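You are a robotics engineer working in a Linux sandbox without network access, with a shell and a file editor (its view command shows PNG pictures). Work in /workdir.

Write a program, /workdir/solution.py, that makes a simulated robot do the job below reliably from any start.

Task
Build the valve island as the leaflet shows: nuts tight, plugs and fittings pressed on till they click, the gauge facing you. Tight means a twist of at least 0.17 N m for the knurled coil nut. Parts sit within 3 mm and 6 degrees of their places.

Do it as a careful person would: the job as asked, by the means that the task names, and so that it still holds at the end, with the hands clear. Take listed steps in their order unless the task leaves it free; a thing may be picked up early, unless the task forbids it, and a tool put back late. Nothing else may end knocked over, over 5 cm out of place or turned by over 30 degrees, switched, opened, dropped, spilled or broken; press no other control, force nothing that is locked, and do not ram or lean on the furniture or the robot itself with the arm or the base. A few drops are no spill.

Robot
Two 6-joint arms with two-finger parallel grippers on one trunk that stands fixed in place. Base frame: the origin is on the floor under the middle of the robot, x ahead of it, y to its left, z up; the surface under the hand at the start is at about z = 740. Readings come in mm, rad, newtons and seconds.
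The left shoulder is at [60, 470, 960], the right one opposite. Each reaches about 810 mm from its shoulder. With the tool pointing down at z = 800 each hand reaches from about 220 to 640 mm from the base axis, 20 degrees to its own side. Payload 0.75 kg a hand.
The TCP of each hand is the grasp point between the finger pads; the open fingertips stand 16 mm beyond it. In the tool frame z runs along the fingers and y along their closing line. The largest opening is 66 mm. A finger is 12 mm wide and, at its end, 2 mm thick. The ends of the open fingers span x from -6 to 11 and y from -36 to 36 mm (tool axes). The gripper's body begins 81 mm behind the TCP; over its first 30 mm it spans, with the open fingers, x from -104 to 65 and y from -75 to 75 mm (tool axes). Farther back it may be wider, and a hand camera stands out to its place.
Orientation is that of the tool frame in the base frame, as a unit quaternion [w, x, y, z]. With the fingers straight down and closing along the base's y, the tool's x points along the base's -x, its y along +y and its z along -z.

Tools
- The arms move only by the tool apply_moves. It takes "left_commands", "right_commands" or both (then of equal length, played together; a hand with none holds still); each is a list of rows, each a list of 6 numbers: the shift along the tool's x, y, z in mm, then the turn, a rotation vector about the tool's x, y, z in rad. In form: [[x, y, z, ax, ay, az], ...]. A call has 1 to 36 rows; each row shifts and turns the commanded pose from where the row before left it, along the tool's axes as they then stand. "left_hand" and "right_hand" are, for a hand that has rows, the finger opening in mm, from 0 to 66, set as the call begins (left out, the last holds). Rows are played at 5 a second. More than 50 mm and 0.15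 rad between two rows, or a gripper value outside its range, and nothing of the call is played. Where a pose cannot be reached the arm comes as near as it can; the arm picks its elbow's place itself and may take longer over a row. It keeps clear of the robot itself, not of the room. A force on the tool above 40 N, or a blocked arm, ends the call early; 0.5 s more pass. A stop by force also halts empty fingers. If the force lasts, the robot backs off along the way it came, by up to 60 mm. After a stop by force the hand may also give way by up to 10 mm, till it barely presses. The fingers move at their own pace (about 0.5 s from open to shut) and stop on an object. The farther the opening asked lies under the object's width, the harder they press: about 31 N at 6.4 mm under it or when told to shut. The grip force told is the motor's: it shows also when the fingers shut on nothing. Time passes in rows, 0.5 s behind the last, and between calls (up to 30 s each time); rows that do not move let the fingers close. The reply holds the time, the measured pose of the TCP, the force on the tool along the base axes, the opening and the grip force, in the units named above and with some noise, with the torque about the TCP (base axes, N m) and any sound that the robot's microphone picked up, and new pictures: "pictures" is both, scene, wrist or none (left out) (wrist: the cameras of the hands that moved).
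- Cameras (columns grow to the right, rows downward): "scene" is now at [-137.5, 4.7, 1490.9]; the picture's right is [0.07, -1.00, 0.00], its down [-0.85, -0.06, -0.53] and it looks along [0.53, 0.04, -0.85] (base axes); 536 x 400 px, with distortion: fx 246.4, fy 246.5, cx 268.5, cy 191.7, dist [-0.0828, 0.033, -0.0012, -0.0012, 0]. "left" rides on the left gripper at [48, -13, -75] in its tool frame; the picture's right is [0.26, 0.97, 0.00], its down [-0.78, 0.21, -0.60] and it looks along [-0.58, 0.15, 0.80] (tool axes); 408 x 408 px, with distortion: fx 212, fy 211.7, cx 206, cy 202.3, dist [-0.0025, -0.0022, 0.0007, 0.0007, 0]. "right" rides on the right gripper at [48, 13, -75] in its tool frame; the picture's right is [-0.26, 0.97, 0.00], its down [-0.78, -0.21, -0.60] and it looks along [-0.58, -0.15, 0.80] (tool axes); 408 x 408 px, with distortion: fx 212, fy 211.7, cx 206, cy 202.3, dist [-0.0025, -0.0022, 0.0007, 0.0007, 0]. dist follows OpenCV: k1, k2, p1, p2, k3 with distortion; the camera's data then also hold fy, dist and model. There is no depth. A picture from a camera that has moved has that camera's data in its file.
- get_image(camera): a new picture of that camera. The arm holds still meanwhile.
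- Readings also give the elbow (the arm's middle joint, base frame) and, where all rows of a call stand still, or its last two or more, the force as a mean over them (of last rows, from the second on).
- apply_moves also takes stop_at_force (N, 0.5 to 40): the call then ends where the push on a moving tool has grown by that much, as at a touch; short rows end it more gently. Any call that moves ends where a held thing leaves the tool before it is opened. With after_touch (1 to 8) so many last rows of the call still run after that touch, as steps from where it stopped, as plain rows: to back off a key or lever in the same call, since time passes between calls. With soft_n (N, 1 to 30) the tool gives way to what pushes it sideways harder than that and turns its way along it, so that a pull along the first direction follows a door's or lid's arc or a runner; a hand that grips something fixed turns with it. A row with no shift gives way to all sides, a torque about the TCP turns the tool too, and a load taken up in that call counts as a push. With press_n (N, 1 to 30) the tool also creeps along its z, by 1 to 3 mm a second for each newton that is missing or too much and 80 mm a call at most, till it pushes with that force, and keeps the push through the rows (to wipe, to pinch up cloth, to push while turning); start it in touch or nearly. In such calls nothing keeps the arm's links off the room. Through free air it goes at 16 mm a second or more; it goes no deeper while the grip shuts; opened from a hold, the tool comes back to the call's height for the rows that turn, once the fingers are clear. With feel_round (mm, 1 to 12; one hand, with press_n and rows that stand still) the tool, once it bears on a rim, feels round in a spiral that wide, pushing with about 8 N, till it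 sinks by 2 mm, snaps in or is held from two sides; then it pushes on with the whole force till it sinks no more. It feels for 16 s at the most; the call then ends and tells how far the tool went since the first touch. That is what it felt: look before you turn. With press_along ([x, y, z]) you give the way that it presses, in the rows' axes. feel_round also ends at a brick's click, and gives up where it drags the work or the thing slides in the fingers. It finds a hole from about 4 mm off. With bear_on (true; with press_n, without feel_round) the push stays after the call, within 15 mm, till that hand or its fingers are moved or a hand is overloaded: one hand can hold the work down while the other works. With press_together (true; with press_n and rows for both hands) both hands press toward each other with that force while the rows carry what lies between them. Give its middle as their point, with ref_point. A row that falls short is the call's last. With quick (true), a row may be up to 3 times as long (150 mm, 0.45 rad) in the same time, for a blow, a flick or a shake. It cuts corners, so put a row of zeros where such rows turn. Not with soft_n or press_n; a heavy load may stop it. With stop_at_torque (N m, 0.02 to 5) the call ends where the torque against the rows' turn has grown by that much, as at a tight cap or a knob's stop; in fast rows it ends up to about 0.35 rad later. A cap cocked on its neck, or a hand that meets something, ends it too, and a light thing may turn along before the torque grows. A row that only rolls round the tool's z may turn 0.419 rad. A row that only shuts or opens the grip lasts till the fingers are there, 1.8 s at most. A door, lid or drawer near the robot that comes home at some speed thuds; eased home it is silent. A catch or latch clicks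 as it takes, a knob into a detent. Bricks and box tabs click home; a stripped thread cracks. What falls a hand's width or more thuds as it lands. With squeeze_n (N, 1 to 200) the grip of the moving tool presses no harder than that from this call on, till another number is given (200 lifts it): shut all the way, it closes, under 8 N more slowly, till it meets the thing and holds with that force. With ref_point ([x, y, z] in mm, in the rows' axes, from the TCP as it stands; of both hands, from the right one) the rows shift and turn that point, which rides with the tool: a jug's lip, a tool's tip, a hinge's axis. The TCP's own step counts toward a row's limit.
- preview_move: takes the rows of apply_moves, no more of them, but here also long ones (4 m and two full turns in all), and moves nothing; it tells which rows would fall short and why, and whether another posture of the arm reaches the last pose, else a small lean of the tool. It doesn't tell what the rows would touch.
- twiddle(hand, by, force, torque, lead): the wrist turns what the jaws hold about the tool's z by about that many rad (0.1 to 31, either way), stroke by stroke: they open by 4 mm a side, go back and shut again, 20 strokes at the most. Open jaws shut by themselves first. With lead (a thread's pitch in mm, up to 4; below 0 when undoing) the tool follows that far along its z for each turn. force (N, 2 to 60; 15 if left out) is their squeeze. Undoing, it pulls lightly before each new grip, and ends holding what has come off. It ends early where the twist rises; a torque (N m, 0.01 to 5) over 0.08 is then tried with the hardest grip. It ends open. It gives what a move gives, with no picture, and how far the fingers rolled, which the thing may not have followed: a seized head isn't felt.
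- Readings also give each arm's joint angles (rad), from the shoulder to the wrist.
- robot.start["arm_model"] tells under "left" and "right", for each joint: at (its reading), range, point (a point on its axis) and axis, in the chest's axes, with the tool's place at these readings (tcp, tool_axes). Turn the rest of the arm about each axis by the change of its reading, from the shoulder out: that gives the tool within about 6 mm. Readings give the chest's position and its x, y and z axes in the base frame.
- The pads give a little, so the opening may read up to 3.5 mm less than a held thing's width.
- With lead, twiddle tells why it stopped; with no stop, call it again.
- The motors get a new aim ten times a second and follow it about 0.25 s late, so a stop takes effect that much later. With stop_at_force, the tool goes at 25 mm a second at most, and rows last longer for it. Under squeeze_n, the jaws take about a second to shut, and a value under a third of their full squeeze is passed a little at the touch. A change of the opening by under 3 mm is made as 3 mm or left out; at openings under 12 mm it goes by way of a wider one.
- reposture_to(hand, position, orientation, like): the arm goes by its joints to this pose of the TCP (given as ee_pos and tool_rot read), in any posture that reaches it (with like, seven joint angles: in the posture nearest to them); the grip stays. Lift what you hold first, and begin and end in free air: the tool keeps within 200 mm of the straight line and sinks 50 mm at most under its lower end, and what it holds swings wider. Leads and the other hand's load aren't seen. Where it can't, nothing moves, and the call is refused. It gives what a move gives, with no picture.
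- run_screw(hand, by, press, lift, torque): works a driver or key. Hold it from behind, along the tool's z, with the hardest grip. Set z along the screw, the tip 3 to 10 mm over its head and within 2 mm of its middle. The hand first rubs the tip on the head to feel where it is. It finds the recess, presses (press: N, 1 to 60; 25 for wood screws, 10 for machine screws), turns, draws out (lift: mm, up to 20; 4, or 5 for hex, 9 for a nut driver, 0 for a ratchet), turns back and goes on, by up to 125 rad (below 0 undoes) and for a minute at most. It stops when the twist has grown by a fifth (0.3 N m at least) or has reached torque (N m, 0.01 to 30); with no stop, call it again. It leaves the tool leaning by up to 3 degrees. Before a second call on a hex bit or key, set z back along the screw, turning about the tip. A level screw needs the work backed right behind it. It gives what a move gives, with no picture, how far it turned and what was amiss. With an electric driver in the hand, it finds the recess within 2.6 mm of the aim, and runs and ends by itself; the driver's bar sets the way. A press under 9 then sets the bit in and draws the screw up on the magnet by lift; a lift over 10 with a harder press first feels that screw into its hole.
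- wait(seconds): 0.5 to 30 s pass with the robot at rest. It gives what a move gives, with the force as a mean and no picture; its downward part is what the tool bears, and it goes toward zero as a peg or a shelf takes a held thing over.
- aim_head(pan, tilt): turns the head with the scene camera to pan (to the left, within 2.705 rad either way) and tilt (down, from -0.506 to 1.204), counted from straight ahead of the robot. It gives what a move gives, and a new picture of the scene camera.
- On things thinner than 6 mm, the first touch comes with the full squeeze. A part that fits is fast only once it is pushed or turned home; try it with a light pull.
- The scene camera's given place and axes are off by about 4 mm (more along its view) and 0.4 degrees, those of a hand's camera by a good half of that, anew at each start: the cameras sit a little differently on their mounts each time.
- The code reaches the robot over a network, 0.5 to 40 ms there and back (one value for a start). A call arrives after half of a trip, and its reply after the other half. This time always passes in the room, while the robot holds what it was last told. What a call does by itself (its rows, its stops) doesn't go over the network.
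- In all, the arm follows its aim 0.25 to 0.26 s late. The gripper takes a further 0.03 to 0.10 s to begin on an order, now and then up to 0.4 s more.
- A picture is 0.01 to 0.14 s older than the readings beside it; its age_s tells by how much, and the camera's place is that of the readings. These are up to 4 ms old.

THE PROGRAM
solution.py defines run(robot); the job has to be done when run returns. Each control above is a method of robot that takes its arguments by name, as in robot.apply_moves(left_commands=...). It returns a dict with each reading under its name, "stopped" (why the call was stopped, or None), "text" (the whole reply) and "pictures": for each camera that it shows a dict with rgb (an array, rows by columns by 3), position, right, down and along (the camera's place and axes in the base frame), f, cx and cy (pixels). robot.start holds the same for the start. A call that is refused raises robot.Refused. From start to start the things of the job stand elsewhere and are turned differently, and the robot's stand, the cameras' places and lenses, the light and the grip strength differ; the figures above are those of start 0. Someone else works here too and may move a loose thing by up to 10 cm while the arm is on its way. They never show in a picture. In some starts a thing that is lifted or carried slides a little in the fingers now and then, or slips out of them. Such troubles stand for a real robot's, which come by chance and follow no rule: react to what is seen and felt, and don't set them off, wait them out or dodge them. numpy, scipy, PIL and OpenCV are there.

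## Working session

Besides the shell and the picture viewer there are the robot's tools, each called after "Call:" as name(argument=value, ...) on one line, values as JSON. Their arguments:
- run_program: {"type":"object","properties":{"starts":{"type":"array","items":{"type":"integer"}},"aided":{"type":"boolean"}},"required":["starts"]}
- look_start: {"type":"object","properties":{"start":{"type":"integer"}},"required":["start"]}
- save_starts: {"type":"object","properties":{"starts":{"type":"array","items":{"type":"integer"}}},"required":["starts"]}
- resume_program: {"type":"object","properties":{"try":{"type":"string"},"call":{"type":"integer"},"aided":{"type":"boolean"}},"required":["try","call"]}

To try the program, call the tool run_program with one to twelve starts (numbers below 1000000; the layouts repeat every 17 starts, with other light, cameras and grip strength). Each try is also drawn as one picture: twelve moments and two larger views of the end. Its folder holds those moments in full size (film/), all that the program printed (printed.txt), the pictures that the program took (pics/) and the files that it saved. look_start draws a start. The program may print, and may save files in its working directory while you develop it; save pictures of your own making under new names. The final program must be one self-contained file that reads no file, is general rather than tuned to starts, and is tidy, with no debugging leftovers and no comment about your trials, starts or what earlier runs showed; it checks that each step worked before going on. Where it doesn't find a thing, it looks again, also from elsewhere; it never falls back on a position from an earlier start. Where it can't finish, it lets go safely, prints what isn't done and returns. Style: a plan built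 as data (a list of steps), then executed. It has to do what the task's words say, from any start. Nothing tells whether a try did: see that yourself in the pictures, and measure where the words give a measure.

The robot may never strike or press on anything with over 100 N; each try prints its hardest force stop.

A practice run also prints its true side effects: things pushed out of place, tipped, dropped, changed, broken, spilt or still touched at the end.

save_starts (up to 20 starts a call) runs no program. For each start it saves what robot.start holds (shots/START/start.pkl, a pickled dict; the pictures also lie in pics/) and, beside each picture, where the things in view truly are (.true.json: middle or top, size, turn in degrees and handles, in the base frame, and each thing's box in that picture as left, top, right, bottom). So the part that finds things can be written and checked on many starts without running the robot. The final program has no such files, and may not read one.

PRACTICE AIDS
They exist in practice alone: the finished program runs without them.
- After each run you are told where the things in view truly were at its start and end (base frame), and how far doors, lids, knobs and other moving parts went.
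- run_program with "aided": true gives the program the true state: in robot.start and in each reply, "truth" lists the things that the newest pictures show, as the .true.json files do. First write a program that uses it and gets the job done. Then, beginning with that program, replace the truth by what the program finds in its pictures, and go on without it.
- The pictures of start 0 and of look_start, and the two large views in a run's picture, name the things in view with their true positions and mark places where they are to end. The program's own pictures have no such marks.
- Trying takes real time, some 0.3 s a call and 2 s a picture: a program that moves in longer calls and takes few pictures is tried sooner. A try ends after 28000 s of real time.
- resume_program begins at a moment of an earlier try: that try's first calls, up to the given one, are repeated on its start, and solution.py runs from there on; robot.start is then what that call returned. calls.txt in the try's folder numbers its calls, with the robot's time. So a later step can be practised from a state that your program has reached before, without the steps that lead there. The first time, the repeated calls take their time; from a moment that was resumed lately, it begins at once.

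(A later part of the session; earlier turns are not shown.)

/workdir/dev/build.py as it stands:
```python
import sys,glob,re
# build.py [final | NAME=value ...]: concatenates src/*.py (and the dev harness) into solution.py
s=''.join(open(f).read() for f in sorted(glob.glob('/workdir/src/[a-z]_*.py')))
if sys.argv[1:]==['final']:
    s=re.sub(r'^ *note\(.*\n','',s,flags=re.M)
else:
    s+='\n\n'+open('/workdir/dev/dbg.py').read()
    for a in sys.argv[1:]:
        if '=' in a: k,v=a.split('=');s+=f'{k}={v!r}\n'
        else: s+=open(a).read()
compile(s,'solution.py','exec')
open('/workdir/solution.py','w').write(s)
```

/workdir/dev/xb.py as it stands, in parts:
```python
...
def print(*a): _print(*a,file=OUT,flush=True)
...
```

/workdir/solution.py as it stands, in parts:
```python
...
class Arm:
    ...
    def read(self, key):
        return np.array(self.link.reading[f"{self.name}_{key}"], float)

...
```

```bash
cd /workdir && grep -h "  shut" runs/03[27]_*/out.txt | awk '{print $NF}' | sort -n | sed -n '1p;$p'; python dev/build.py final && wc solution.py && awk 'length>120' solution.py; grep -n -i -E "note\(|pickle|open\(|debug|trial|start [0-9]|truth" solution.py; cat > tmp/unused.py <<'EOF'
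import ast,collections,re
s=open('/workdir/solution.py').read();t=ast.parse(s)
names=collections.Counter(re.findall(r'[A-Za-z_]\w*',s))
for n in ast.walk(t):
    if isinstance(n,(ast.FunctionDef,ast.ClassDef)) and names[n.name]<2: print('unused def',n.name)
    if isinstance(n,ast.Import):
        for a in n.names:
            if names[a.asname or a.name]<2: print('unused import',a.name)
    if isinstance(n,ast.FunctionDef):
        st={x.id for x in ast.walk(n) if isinstance(x,ast.Name) and isinstance(x.ctx,ast.Store)}|{a.arg for a in n.args.args}
        ld={x.id for x in ast.walk(n) if isinstance(x,ast.Name) and isinstance(x.ctx,ast.Load)}
        if st-ld-{'_','self'}: print('unused local',n.name,st-ld-{'_','self'})
for n in t.body:
    if isinstance(n,ast.Assign):
        for x in ast.walk(n):
            if isinstance(x,ast.Name) and isinstance(x.ctx,ast.Store) and names[x.id]<2: print('unused const',x.id)
EOF
python tmp/unused.py; sed -n 1,30p solution.py
```

```text
30.3
33.9
  2160  13322 107971 solution.py
import contextlib
import copy
import functools
import itertools
import math
import re
from collections import namedtuple

import cv2
import numpy as np
from scipy.spatial import ConvexHull
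from scipy.spatial.transform import Rotation

# ---------------------------------------------------------------- frames

X, Y, Z = np.eye(3)


def dot(a, b):
    return np.einsum("...i,...i", a, b)


def norm(v):
    return np.sqrt(dot(v, v))


def unit(v):
    return v / np.maximum(norm(v), 1e-12)[..., None]
```

```bash
cd /workdir && head -60 solution.py && wc -l solution.py && ls src dev && ls runs | tail -5
```

```text
import contextlib
import copy
import functools
import itertools
import math
import re
from collections import namedtuple

import cv2
import numpy as np
from scipy.spatial import ConvexHull
from scipy.spatial.transform import Rotation

# ---------------------------------------------------------------- frames

X, Y, Z = np.eye(3)


def dot(a, b):
    return np.einsum("...i,...i", a, b)


def norm(v):
    return np.sqrt(dot(v, v))


def unit(v):
    return v / np.maximum(norm(v), 1e-12)[..., None]


def rot(vector):
    """Rotation matrix of a rotation vector in radians."""
    return Rotation.from_rotvec(vector).as_matrix()


def rotvec(matrix):
    return Rotation.from_matrix(matrix).as_rotvec()


def frame(position=(0, 0, 0), rotation=None):
    T = np.eye(4)
    T[:3, 3] = position
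    if rotation is not None:
        T[:3, :3] = rotation
    return T


def shift(x=0.0, y=0.0, z=0.0):
    return frame((x, y, z))


def hinge(axis, angle):
    """Turn about the x, y or z axis (0, 1, 2) by an angle in radians."""
    T = np.eye(4)
    i, j = (axis + 1) % 3, (axis + 2) % 3
    T[i, i] = T[j, j] = math.cos(angle)
    T[j, i] = math.sin(angle)
    T[i, j] = -T[j, i]
    return T

2160 solution.py
dev:
base.py
build.py
bundle.py
cal.py
dbg.py
dims.py
e1.py
e2.py
e3.py
e4.py
fcal.py
inj.py
kcal.py
kin.py
lib.py
mont.py
pmodels.py
rv.py
stats.py
sub.py
sum.sh
sum2.sh
sum3.sh
sum4.sh
sv.py
torq.py
util.py
x1.py
x2.py
x3.py
x4.py
x5.py
x6.py
x7.py
x8.py
x9.py
xb.py

src:
a_geom.py
b_parts.py
c_view.py
d_arm.py
e_bench.py
f_plan.py
g_skills.py
h_run.py
037_start39
037_start40
037_start41
037_start42
038_start41
```

```bash
cd /workdir && cat dev/build.py && head -20 src/a_geom.py && sed -n 60,560p solution.py
```

```text
import sys,glob,re
# build.py [final | NAME=value ...]: concatenates src/*.py (and the dev harness) into solution.py
s=''.join(open(f).read() for f in sorted(glob.glob('/workdir/src/[a-z]_*.py')))
if sys.argv[1:]==['final']:
    s=re.sub(r'^ *note\(.*\n','',s,flags=re.M)
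else:
    s+='\n\n'+open('/workdir/dev/dbg.py').read()
    for a in sys.argv[1:]:
        if '=' in a: k,v=a.split('=');s+=f'{k}={v!r}\n'
        else: s+=open(a).read()
compile(s,'solution.py','exec')
open('/workdir/solution.py','w').write(s)
import contextlib
import copy
import functools
import itertools
import math
import re
from collections import namedtuple

import cv2
import numpy as np
from scipy.spatial import ConvexHull
from scipy.spatial.transform import Rotation

# ---------------------------------------------------------------- frames

X, Y, Z = np.eye(3)


def dot(a, b):
    return np.einsum("...i,...i", a, b)


def turn(axis, degrees):
    return hinge(int(axis.argmax()), math.radians(degrees))


def inv(T):
    return frame(-T[:3, :3].T @ T[:3, 3], T[:3, :3].T)


def apply(T, points):
    return np.asarray(points, float) @ T[:3, :3].T + T[:3, 3]


def twist(T):
    """Shift (mm) and rotation vector (rad) of a frame, as six numbers."""
    return np.r_[T[:3, 3], rotvec(T[:3, :3])]


def untwist(six):
    return frame(six[:3], rot(six[3:]))


def gap(A, B):
    """Distance (mm) and angle (degrees) between two frames."""
    cos = (np.trace(A[:3, :3].T @ B[:3, :3]) - 1) / 2
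    return norm(A[:3, 3] - B[:3, 3]), np.degrees(np.arccos(np.clip(cos, -1, 1)))


def blend(A, B, share):
    """The frame part of the way from A to B."""
    return A @ untwist(share * twist(inv(A) @ B))


def heading(T):
    """Direction of a frame's x axis seen from above, in degrees."""
    return np.degrees(np.arctan2(T[1, 0], T[0, 0]))


def slant(T):
    """Angle of a frame's z axis from the vertical, in degrees."""
    return np.degrees(np.arccos(np.clip(T[2, 2], -1, 1)))


def about(pivot, motion, T):
    """A frame after a motion that is given along the axes of a pivot."""
    return pivot @ motion @ inv(pivot) @ T


def ease(share):
    return (1 - np.cos(np.pi * np.clip(share, 0, 1))) / 2


# ---------------------------------------------------------------- shapes

class Solid:
    """A convex piece: bounding planes, and points along its sharp edges."""

    def __init__(self, corners, colour, points, tangents, barrel=None):
        planes = ConvexHull(corners).equations
        planes = planes[np.unique(planes.round(4) + 0.0, axis=0, return_index=True)[1]]
        self.normals, self.offsets = planes[:, :3], -planes[:, 3]
        self.centre = (corners.min(0) + corners.max(0)) / 2
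        self.radius = norm(corners - self.centre).max()
        self.corners, self.colour = corners, np.array(colour, float)
        self.points, self.tangents, self.barrel = points, tangents, barrel

    def moved(self, T):
        twin, R = copy.copy(self), T[:3, :3]
        twin.centre, twin.corners, twin.points = (apply(T, p) for p in (self.centre, self.corners, self.points))
        twin.normals, twin.tangents = self.normals @ R.T, self.tangents @ R.T
        twin.offsets = self.offsets + twin.normals @ T[:3, 3]
        twin.barrel = self.barrel and (*apply(T, self.barrel[:2]), *self.barrel[2:])
        return twin

    def holds(self, points, margin):
        """Whether any of the points lies inside, or within the margin."""
        return (points @ self.normals.T < self.offsets + margin).all(1).any()

    def outline(self, eye):
        """Edge points and their tangents, with a barrel's contour as seen from the eye."""
        if self.barrel is None:
            return self.points, self.tangents
        start, end, r0, r1 = self.barrel
        axis = unit(end - start)
        toward = eye - start - axis * ((eye - start) @ axis)
        distance = norm(toward)
        level = r0 + (r1 - r0) * ((eye - start) @ axis) / norm(end - start)
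        cos = np.clip(level / max(distance, 1e-6), -1, 1)
        toward = unit(toward)
        sides = [cos * toward + s * np.sqrt(1 - cos * cos) * np.cross(axis, toward) for s in (1, -1)]
        points, tangents = along_lines([(start + r0 * n, end + r1 * n) for n in sides])
        return np.vstack([self.points, points]), np.vstack([self.tangents, tangents])


def along_lines(lines, spacing=1.5):
    points, tangents = [np.zeros((0, 3))], [np.zeros((0, 3))]
    for a, b in lines:
        count = int(norm(b - a) / spacing + 0.37)
        points.append(a + np.outer((np.arange(count) + 0.5) / max(count, 1), b - a))
        tangents.append(np.tile(unit(b - a), (count, 1)))
    return np.vstack(points), np.vstack(tangents)


def box(x0, x1, y0, y1, z0, z1, colour, spacing=1.5):
    corners = np.array([(x, y, z) for x in (x0, x1) for y in (y0, y1) for z in (z0, z1)], float)
    thin = [bit for bit, size in ((4, x1 - x0), (2, y1 - y0), (1, z1 - z0)) if abs(size) < 0.5]
    lines = [(corners[i], corners[i | bit]) for bit in (1, 2, 4) for i in range(8)
             if not i & bit and all(i & t for t in thin)]
    return Solid(corners, colour, *along_lines(lines, spacing))


def rod(start, end, radius, colour, end_radius=None, rims=(0, 1)):
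    start, end = np.array(start, float), np.array(end, float)
    radii = (radius, radius if end_radius is None else end_radius)
    axis = unit(end - start)
    u = unit(np.cross(axis, X if abs(axis[0]) < 0.9 else Y))

    def ring(count):
        angles = np.arange(count) * 2 * np.pi / count
        return np.outer(np.cos(angles), u) + np.outer(np.sin(angles), np.cross(axis, u))

    corners = np.vstack([start + radii[0] * ring(20), end + radii[1] * ring(20)])
    spokes = ring(int(np.clip(radius * 4.2 + 0.37, 12, 60)))
    if norm(end - start) < 0.5:
        rims = (1,)
    points = np.vstack([np.zeros((0, 3))] + [(start, end)[i] + radii[i] * spokes for i in rims])
    return Solid(corners, colour, points, np.tile(np.cross(axis, spokes), (len(rims), 1)), (start, end) + radii)


def post(x, y, z0, z1, radius, colour, **more):
    return rod((x, y, z0), (x, y, z1), radius, colour, **more)


def lump(corners, colour, lines=()):
    corners = np.array(corners, float)
    return Solid(corners, colour, *along_lines([(corners[i], corners[j]) for i, j in lines]))


def hexagon(x0, x1, z, radius, colour):
    """A six-sided piece along x, with a corner at its top."""
    corners = [(x, radius * math.sin(a), z + radius * math.cos(a)) for x in (x0, x1) for a in np.arange(6) * np.pi / 3]
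    return lump(corners, colour, [line for i in range(6) for line in
                                  ((i, i + 6), (i, (i + 1) % 6), (i + 6, (i + 1) % 6 + 6))])


def cast(bodies, eye, rays):
    """First hit of unit rays on (shape, pose) bodies: distance, number of the solid (-1 for
    none) and surface normal."""
    depth, struck = np.full(len(rays), 1e4), np.full(len(rays), -1)
    normal = np.tile(Z, (len(rays), 1))
    solids = [(solid, pose) for shape, pose in bodies for solid in shape]
    if not solids:
        return depth, struck, normal
    rays = np.ascontiguousarray(rays.T, np.float32)
    centres = np.vstack([apply(pose, [solid.centre for solid in shape]) for shape, pose in bodies]) - eye
    beyond = (centres ** 2).sum(1) - np.array([solid.radius for solid, _ in solids]) ** 2
    close = np.float32(centres) @ rays > np.where(beyond > 0, np.sqrt(np.abs(beyond)), -1e4)[:, None]
    for number in np.flatnonzero(close.any(1)):
        solid, pose = solids[number]
        near, normals = np.flatnonzero(close[number]), solid.normals @ pose[:3, :3].T
        slope = np.float32(normals) @ rays[:, near] + 1e-12
        reach = np.float32(solid.offsets + normals @ (pose[:3, 3] - eye))[:, None] / slope
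        entering = np.where(slope < 0, reach, -np.inf)
        enter, leave = entering.max(0), np.where(slope > 0, reach, np.inf).min(0)
        hit = (enter < leave) & (enter > 0) & (enter < depth[near])
        depth[near[hit]], struck[near[hit]] = enter[hit], number
        normal[near[hit]] = normals[entering[:, hit].argmax(0)]
    return depth, struck, normal


# ---------------------------------------------------------------- the things of the job
# Each shape stands as it will on the island: x away from the robot, y to the left, z up.

TABLE = 740.0
BLACK, DARK, HOLE, GREY = (42, 42, 42), (62, 62, 63), (5, 5, 5), (162, 162, 165)
STEEL, ALUMINIUM, BRASS, BRONZE = (150, 150, 150), (185, 184, 183), (182, 155, 84), (160, 103, 48)
WOOD, WHITE, ORANGE, RING = (220, 155, 92), (220, 218, 215), (250, 160, 70), (70, 135, 215)
MAT = (160, 180, 167)
TINTS = {"blue": (80, 122, 195), "green": (88, 160, 112), "red": (213, 93, 85)}

STATIONS = {"blue": 55.0, "green": 0.0, "red": -55.0}
PORTS = {"rear left": (22, 105), "front left": (-22, 105), "rear right": (26, -105), "front right": (-26, -105)}
BLOCK_HOLES = [(x, y, 7) for x in (-28, 28) for y in (-35, 35)]
DECK, POST_X = 27.6, 14.0
PORT_TOP, VALVE_TOP, COIL_TOP, POST_TOP = 11.6, 26.0, 56.0, 67.3  # heights over the deck
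PLUG_SEAT = (-32.5, 0, 10.8)  # on a coil
STEM = 11.0  # how deep a fitting goes into its port


def disc(x, y, z, radius, colour):
    return post(x, y, z - 0.1, z + 0.05, radius, colour)


def bore(x, height, radius):
    return post(x, 0, -0.05, height + 0.05, radius, HOLE)


def manifold_shape():
    """The origin is in the middle of the deck."""
    shape = [box(-44.2, 44, -124.5, 124.5, -DECK, 0, ALUMINIUM, 2.5)]
    shape += [box(-11.6, 11.6, y - 11, y + 11, -DECK, 4.2 - DECK, ALUMINIUM) for y in (-135.6, 135.6)]
    for colour, y in STATIONS.items():
        shape += [box(-24.6, 30.8, y - 12.9, y + 12.9, -0.1, 0.1, DARK),
                  box(-30.8, -24.6, y - 12.9, y + 12.9, -0.1, 0.1, TINTS[colour]),
                  box(-44.3, -44.1, y - 21, y + 21, -23.6, -6.9, TINTS[colour]),
                  post(POST_X, y, 0, POST_TOP, 4.1, STEEL, rims=(1,)),
                  post(-18, y, 0, 27.9, 2.4, STEEL, rims=(1,))]
    for x, y in PORTS.values():
        shape += [post(x, y, 0, PORT_TOP - 2, 7.7, BRASS, rims=(0,)),
                  post(x, y, PORT_TOP - 2, PORT_TOP, 7.8, RING, rims=(1,)),
                  disc(x, y, PORT_TOP, 4.3, (70, 60, 40))]
    return shape


def valve_shape(colour):
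    """The origin is at the foot of the large hole."""
    return [box(-46, 18, -13.9, 13.9, 0, 26, TINTS[colour]), bore(0, 26, 4.6), bore(-32, 26, 3),
            box(-46.1, -45.9, -12.2, 12.2, 14, 23.3, WHITE), rod((-45.9, 0, 7.4), (-46.2, 0, 7.4), 3.1, BRASS)]


SHAPES = {
    "manifold": manifold_shape(),
    "block": [box(-49.8, 49.8, -64.8, 64.8, 0, 18.3, WOOD, 2.5)],
    "coil": [box(-15, 14.8, -13.9, 13.9, 0, 30.1, DARK), box(-45.9, -15, -13.8, 13.8, 0, 11.1, DARK),
             bore(0, 30.1, 4.5), box(-36.3, -29.7, -5.8, 5.8, 11.1, 18.2, BRASS)],
    "nut": [post(0, 0, 0.6, 11.7, 11.9, BRASS), post(0, 0, 11.7, 15.1, 11.2, BRASS, rims=(1,)),
            disc(0, 0, 0.6, 4.2, HOLE)],
    "plug": [box(-10.8, 11, -10.9, 10.9, 0, 27.5, GREY), hexagon(-10.8, -16.9, 18.1, 7.1, BLACK),
             rod((-16.9, 0, 18.1), (-20.4, 0, 18.1), 5.3, BLACK, rims=(1,)),
             post(0, 0, 27.5, 28.7, 2.2, ORANGE, rims=(1,)), box(-3.8, 3.8, -6.4, 6.4, 0.1, -0.05, HOLE)],
    "silencer": [post(0, 0, 17.1, 44.7, 7.8, BRONZE, end_radius=6.5), post(0, 0, 11, 17.1, 7.7, BRASS),
                 post(0, 0, 1, 11, 3.5, BRASS, rims=(0,))],
    "elbow": [post(0, 0, 11.2, 35, 7.25, DARK, rims=(0,)), rod((0, 0, 28.2), (0, -18.2, 28.2), 7.2, DARK, rims=(1,)),
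              rod((0, -18.2, 28.2), (0, -20.6, 28.2), 6.7, RING, rims=(1,)), post(0, 0, 1, 11.2, 3.7, DARK, rims=(0,))],
    "gauge": [rod((9.4, 0, 42), (-9.7, 0, 42), 19.9, DARK), rod((-9.6, 0, 42), (-9.8, 0, 42), 18, WHITE),
              box(-5.8, 5.8, -5.8, 5.8, 11.3, 24, BRONZE), post(0, 0, 1, 11.3, 3.7, BRONZE, rims=(0,))],
}
SHAPES.update({colour + " valve": valve_shape(colour) for colour in TINTS})

# How a part is handled. rests: the directions of its own that can point up when it lies loose.
# grips: (point, closing axis, width, drawback). mouth: how far above its seat it starts to engage.
# joint: how it goes home. round: whether its turn about z makes no difference.
Kind = namedtuple("Kind", "rests grips mouth joint round")
LAST_RESORT = 20


def askew(point, axis, width, up, most=28, widening=1 / 3):
    """Grips at an angle to a part's sides, which turn it square as the fingers close."""
    return [(point, turn(up, a)[:3, :3] @ axis, width + widening * abs(a), LAST_RESORT + 1.5 * widening * abs(a))
            for a in range(-most, most + 1, 14)]


KINDS = {
    "block": Kind((Z,), [], 0, None, False),
    "coil": Kind((Z, -X, Y, -Y, -Z, unit(0.6 * X - Z)),
                 [((-1, 0, 18), Y, 27.6, 0), ((-6, 0, 23), Y, 27.6, 0.6), ((0, 0, 9), Y, 27.6, 8),
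                  ((0, 0, 22), X, 30, 3), ((0, 0, 15), Z, 30, 0), *askew((-1, 0, 21), Y, 27.6, Z),
                  *askew((0, 0, 15), Z, 30, Y)], POST_TOP - VALVE_TOP, "slide", False),
    "nut": Kind((Z, X, -Z), [((0, 0, 8), Y, 23.5, 0)], POST_TOP - COIL_TOP, "thread", True),
    "plug": Kind((Z, -X, Y, -Y, -Z, 0.8 * X + 0.6 * Z),
                 [((0, 0, 17), Y, 21.6, 0), ((0, 0, 14), Z, 28, 0), *askew((0, 0, 19), Y, 21.6, Z)],
                 6.5, "snap", False),
    "silencer": Kind((X, -Z), [((0, 0, 30), Y, 14.4, 0), *askew((0, 0, 25), Y, 14.8, X, 42)], STEM, "snap", True),
    "elbow": Kind((X, -X),
                  [((0, -7, 28), Y, 27.8, 0), ((0, -3, 28), X, 14.4, 2), *askew((0, -7, 28), Y, 27.8, X),
                   *askew((0, 0, 14), Y, 14.4, X, 42), *askew((0, -15, 28), Z, 14.4, X, 42),
                   *askew((0, 0, 18), Z, 34, X, 14), *askew((0, 0, 6), Y, 7.4, Z, 84, 0)], STEM, "snap", False),
    "gauge": Kind((-X, X),
                  [((0, 0, 42), X, 19, 0), *askew((0, 0, 15), Y, 11.6, X),
                   *(((0, 0, 42), turn(X, a)[:3, 1], 39.5, LAST_RESORT * (abs(a) > 24)) for a in range(-64, 65, 8))],
                  STEM, "snap", False),
}
KINDS.update({colour + " valve": Kind(
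    (Z, -X, X, Y, -Y, -Z),
    [((-5, 0, 17), Y, 27.8, 0), ((-5, 0, 21), Y, 27.8, 0.6), ((-15, 0, 19), Y, 27.8, 1.5),
     ((-32, 0, 20), Y, 27.8, 13), ((9, 0, 20), Y, 27.8, 4), ((-14, 0, 13), Z, 26, 0)],
    POST_TOP, "slide", False) for colour in TINTS})
FITTINGS = ("silencer", "elbow", "gauge")


@functools.lru_cache(maxsize=None)
def corners_of(kind):
    return np.vstack([solid.corners for solid in SHAPES[kind]])


def middle_of(kind):
    return (corners_of(kind).min(0) + corners_of(kind).max(0)) / 2


def tipped(kind, up):
    """The pose of a thing with its middle at the origin and the given direction of its own pointing up."""
    axis = unit(np.cross(up, Z)) if up[:2].any() else Y
    return frame(rotation=rot(axis * math.atan2(norm(up[:2]), up[2]))) @ frame(-middle_of(kind))


def resting(kind, up):
    """The same pose, with the thing lying over the origin."""
    return shift(z=-apply(tipped(kind, up), corners_of(kind))[:, 2].min()) @ tipped(kind, up)


def topples(kind, up):
    return all(up @ rest < 0.97 for rest in KINDS[kind].rests) and not (KINDS[kind].round and abs(up[2]) < 0.25)


def every_way(kind):
    """Poses about the origin that cover all the ways in which a thing can be turned."""
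    if KINDS[kind].round:
        ups = [turn(Y, angle)[:3, 2] for angle in range(15, 180, 15)]
    else:
        ups = [(turn(Z, 137.5 * k) @ hinge(1, math.acos((k - 24.5) / 25)))[:3, 2] for k in range(50)]
    return [turn(Z, angle) @ tipped(kind, up) for up in (*KINDS[kind].rests, *ups) for angle in range(0, 360, 15)]


@functools.lru_cache(maxsize=200)
def finger_shape(opening):
    """Both fingers in the tool frame."""
    shape = []
    for side in (1, -1):
        def out(y):
            return side * (opening / 2 + y)

        blade = [(x, out(y), 16.2) for y in (-0.1, 1.7) for x in (8.4, -1.5)]
        blade += [(23, out(6.05), -50), (-24.6, out(6.05), -50), (22.1, out(28.7), -50), (-24.6, out(28.7), -50)]
        shape += [lump(blade, BLACK, [(0, 1), (1, 5), (2, 6)]),
                  rod((16.2, out(7), -49), (16.2, out(25.5), -49), 10.6, BLACK, rims=()),
                  lump(list(itertools.product((-20, 19), (out(7), out(25.7)), (-81, -50))), BLACK)]
    return shape


# ---------------------------------------------------------------- fitting models to pictures

def tone(colour):
    return np.log(np.asarray(colour) + 10.0)


def lightness(tones):
    return (tones[..., 0] + tones[..., 1] + tones[..., 2]) / 3


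def chroma(tones):
    return tones - lightness(tones)[..., None]


def resembles(tones, colour, facing=Z):
    """Whether balanced tones could show a surface of this colour, lit or in shade, and not the mat."""
    off, apart = tones - tone(colour), tone(colour) - tone(MAT)
    miss, dark = norm(chroma(off)), lightness(apart) < -0.8
    leeway = np.where(dark, 0.22, np.minimum(np.clip(0.6 * norm(chroma(apart)), 0.13, 0.3), norm(chroma(off + apart))))
    shade = 1 - np.clip(facing[..., 2], 0, 1)
    return (miss < leeway + 0.05 * shade) & (lightness(off) > -0.85 - 0.5 * shade) & (lightness(off) < 0.55)


class View:
    """A picture, the pose of its camera, and the bodies that ride in front of it."""

    def __init__(self, picture, pose=None, hiding=()):
        self.hiding = list(hiding)
        self.rgb = picture["rgb"].astype(np.float32)
        self.soft = cv2.GaussianBlur(self.rgb, (0, 0), 0.7)
        self.focal = np.array([picture["f"], picture.get("fy", picture["f"])])
        self.centre = np.array([picture["cx"], picture["cy"]])
        self.dist = np.array(picture.get("dist", np.zeros(5)), float)
        self.pose = self.told_pose(picture) if pose is None else pose
        self.tones = self.plain = None

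    @staticmethod
    def told_pose(picture):
        axes = np.array([picture["right"], picture["down"], picture["along"]]).T
        return frame(picture["position"], rot(rotvec(axes)))

    def project(self, points):
        x, y, depth = self.pose[:3, :3].T @ (np.reshape(points, (-1, 3)) - self.pose[:3, 3]).T
        depth = np.maximum(depth, 1e-3)
        x, y = np.clip(x / depth, -2, 2), np.clip(y / depth, -2, 2)
        k1, k2, p1, p2, k3 = self.dist
        r2 = x * x + y * y
        gain = 1 + r2 * (k1 + r2 * (k2 + r2 * k3))
        gain += 2 * (p1 * y + p2 * x)
        u = (x * gain + p2 * r2) * self.focal[0] + self.centre[0]
        v = (y * gain + p1 * r2) * self.focal[1] + self.centre[1]
        return np.stack([u, v], -1).reshape(np.shape(points)[:-1] + (2,))

    def rays(self, pixels):
        plain = (np.reshape(pixels, (-1, 1, 2)) - self.centre) / self.focal
        plain = cv2.undistortPoints(plain, np.eye(3), self.dist).reshape(-1, 2)
        return unit(np.c_[plain, np.ones(len(plain))]) @ self.pose[:3, :3].T

    def inside(self, pixels, margin=4):
        height, width = self.rgb.shape[:2]
        u, v = pixels[..., 0], pixels[..., 1]
        return (u > margin) & (v > margin) & (u < width - 1 - margin) & (v < height - 1 - margin)

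    def sample(self, pixels, image=None):
        pixels = pixels.astype(np.float32)
        return cv2.remap(self.soft if image is None else image, pixels[..., 0], pixels[..., 1],
                         cv2.INTER_LINEAR, borderMode=cv2.BORDER_REPLICATE)

    def onto(self, pixels, height):
        """Where the pixels' rays meet a level plane."""
        rays, eye = self.rays(pixels), self.pose[:3, 3]
        return eye + rays * (height - eye[2]) / np.minimum(rays[:, 2:], -1e-3)

    def lattice(self, step):
        height, width = self.rgb.shape[:2]
        return np.stack(np.meshgrid(np.arange(0.0, width, step), np.arange(0.0, height, step)), -1)

    def covered(self, bodies):
        """Mask of the pixels on or next to the bodies."""
        pixels = self.lattice(3)
        hit = cast(bodies, self.pose[:3, 3], self.rays(pixels))[1].reshape(pixels.shape[:2]) >= 0
        mask = np.kron(hit, np.ones((3, 3), np.uint8))[:self.rgb.shape[0], :self.rgb.shape[1]]
        return cv2.dilate(mask, np.ones((7, 7)), anchor=(2, 2)) > 0

    def balance(self, shown):
        """Take the light's colour and the exposure out of the picture, given pixels that are mostly mat."""
        levels = np.log(cv2.GaussianBlur(self.rgb, (0, 0), 1.0) + 10)
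        samples = self.sample(shown[None], levels)[0]
        mat = np.median(samples, 0)
        for width in (0.08, 0.04):
            alike = (norm(chroma(samples - mat)) < width) & (lightness(samples - mat) > -0.5)
            mat = np.median(samples[alike], 0) if alike.any() else mat
        self.tones = (levels - mat + tone(MAT)).astype(np.float32)
        self.plain = ((norm(chroma(levels - mat)) < 0.045)
                      & (np.abs(lightness(levels - mat) + 0.1) < 0.45))

    def across(self, points, tangents):
        """Pixels of edge points, and the unit normals of the edges in the picture."""
        pixels = self.project(points)
        along = unit(self.project(points + 0.1 * tangents) - pixels)
        return pixels, along[..., ::-1] * (1, -1)


def visible_edges(view, shape, pose, others=()):
    """The shape's edge points that show cleanly: points and tangents in its own frame, the step
    of colour expected across each (zero where only shading makes it), and their indices."""
    eye = view.pose[:3, 3]
    outlines = [solid.outline(apply(inv(pose), eye)) for solid in shape]
    points, tangents = (np.vstack(part) for part in zip(*outlines))
    world = apply(pose, points)
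    pixels, normals = view.across(world, tangents @ pose[:3, :3].T)
    index = np.flatnonzero(view.inside(pixels) & ((world - eye) @ view.pose[:3, 2] > 5))
    if not len(index):
        return points[:0], tangents[:0], points[:0], index
    bodies = [(shape, pose), *others]
    rays = view.rays(pixels[index] + np.array([-2.2, -0.7, 0.7, 2.2, 0])[:, None, None] * normals[index])
    depth, struck, facing = (a.reshape(5, len(index), *a.shape[1:]) for a in cast(bodies, eye, rays))
    colour = np.array([solid.colour for body, _ in bodies for solid in body] + [MAT])[struck]
    own = struck == np.repeat(np.arange(len(shape)), [len(o[0]) for o in outlines])[index]
    distance = norm(world[index] - eye)

    def differ(i, j):
        return (norm(colour[i] - colour[j]) > 1) | (dot(facing[i], facing[j]) < 0.6)

    keep = (depth[4] > distance - 1) & own[1:3].any(0) & (own | (depth > distance - 4)).all(0)
    keep &= (differ(1, 2) | (np.abs(depth[1] - depth[2]) > 6)) & ~differ(0, 1) & ~differ(2, 3)
    shade = np.log(colour * (0.75 + 0.25 * np.clip(facing[..., 2:], 0, 1)) + 20)
    contrast = shade[2] - shade[1]
    sure = np.abs(lightness(contrast)) > 0.6
    tinted = norm(chroma(contrast)) > 0.25
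    expected = np.where(sure[:, None], unit(contrast), np.where(tinted[:, None], unit(chroma(contrast)), 0))
    index = index[keep]
    return points[index], tangents[index], expected[keep], index


def edge_response(gradient, level, expected):
    """How well a colour gradient agrees with the expected step, relative to the brightness."""
    return np.where(norm(expected) > 0, dot(gradient, expected), norm(gradient)) / (level + 25)


def find_edges(view, pixels, normals, expected, reach):
    """Offset (px) along each normal to the best edge within reach, and that edge's strength."""
    steps = np.arange(-reach - 1.5, reach + 1.6, 0.5)
    line = pixels[:, None] + steps[:, None] * normals[:, None]
    side = (normals[:, ::-1] * (1, -1))[:, None]
    profile = sum(view.sample(line + k * side) for k in (-1, 0, 1)) / 3
    gradient = profile[:, 4:] - profile[:, :-4]
    response = edge_response(gradient, profile.mean((1, 2))[:, None], expected[:, None])
    before, here, after = response[:, :-2], response[:, 1:-1], response[:, 2:]
    steps = steps[3:-3]
    peaks = np.where((here >= before) & (here > after) & (here > 0), here, 0)
    best = (np.sqrt(peaks) * np.exp(-0.5 * (steps / (0.8 * reach)) ** 2)).argmax(1)
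    rows = np.arange(len(pixels))
    a, b, c = before[rows, best], here[rows, best], after[rows, best]
    fine = np.clip(0.5 * (a - c) / np.minimum(a - 2 * b + c, -1e-9), -0.5, 0.5)
    return steps[best] + 0.5 * fine, peaks[rows, best]


class Fit:
    """A fitted pose, the share and number of edge points that agree with it, and what the
    picture alone tells about it (an information matrix along the pivot's axes)."""

    def __init__(self, pose, share=0.0, count=0, information=None):
        self.pose, self.share, self.count = pose, share, count
        self.information = np.zeros((6, 6)) if information is None else information


def fit(view, shape, pose, sigma, others=(), reaches=(6, 4, 3, 2, 2), pivot=None, prior=None):
    """Refine a shape's pose on the picture's edges. sigma is the doubt about the prior pose
    (mm, degrees) along the axes of pivot. The share of edge points that agree rates the result."""
    prior = pose if prior is None else prior
```

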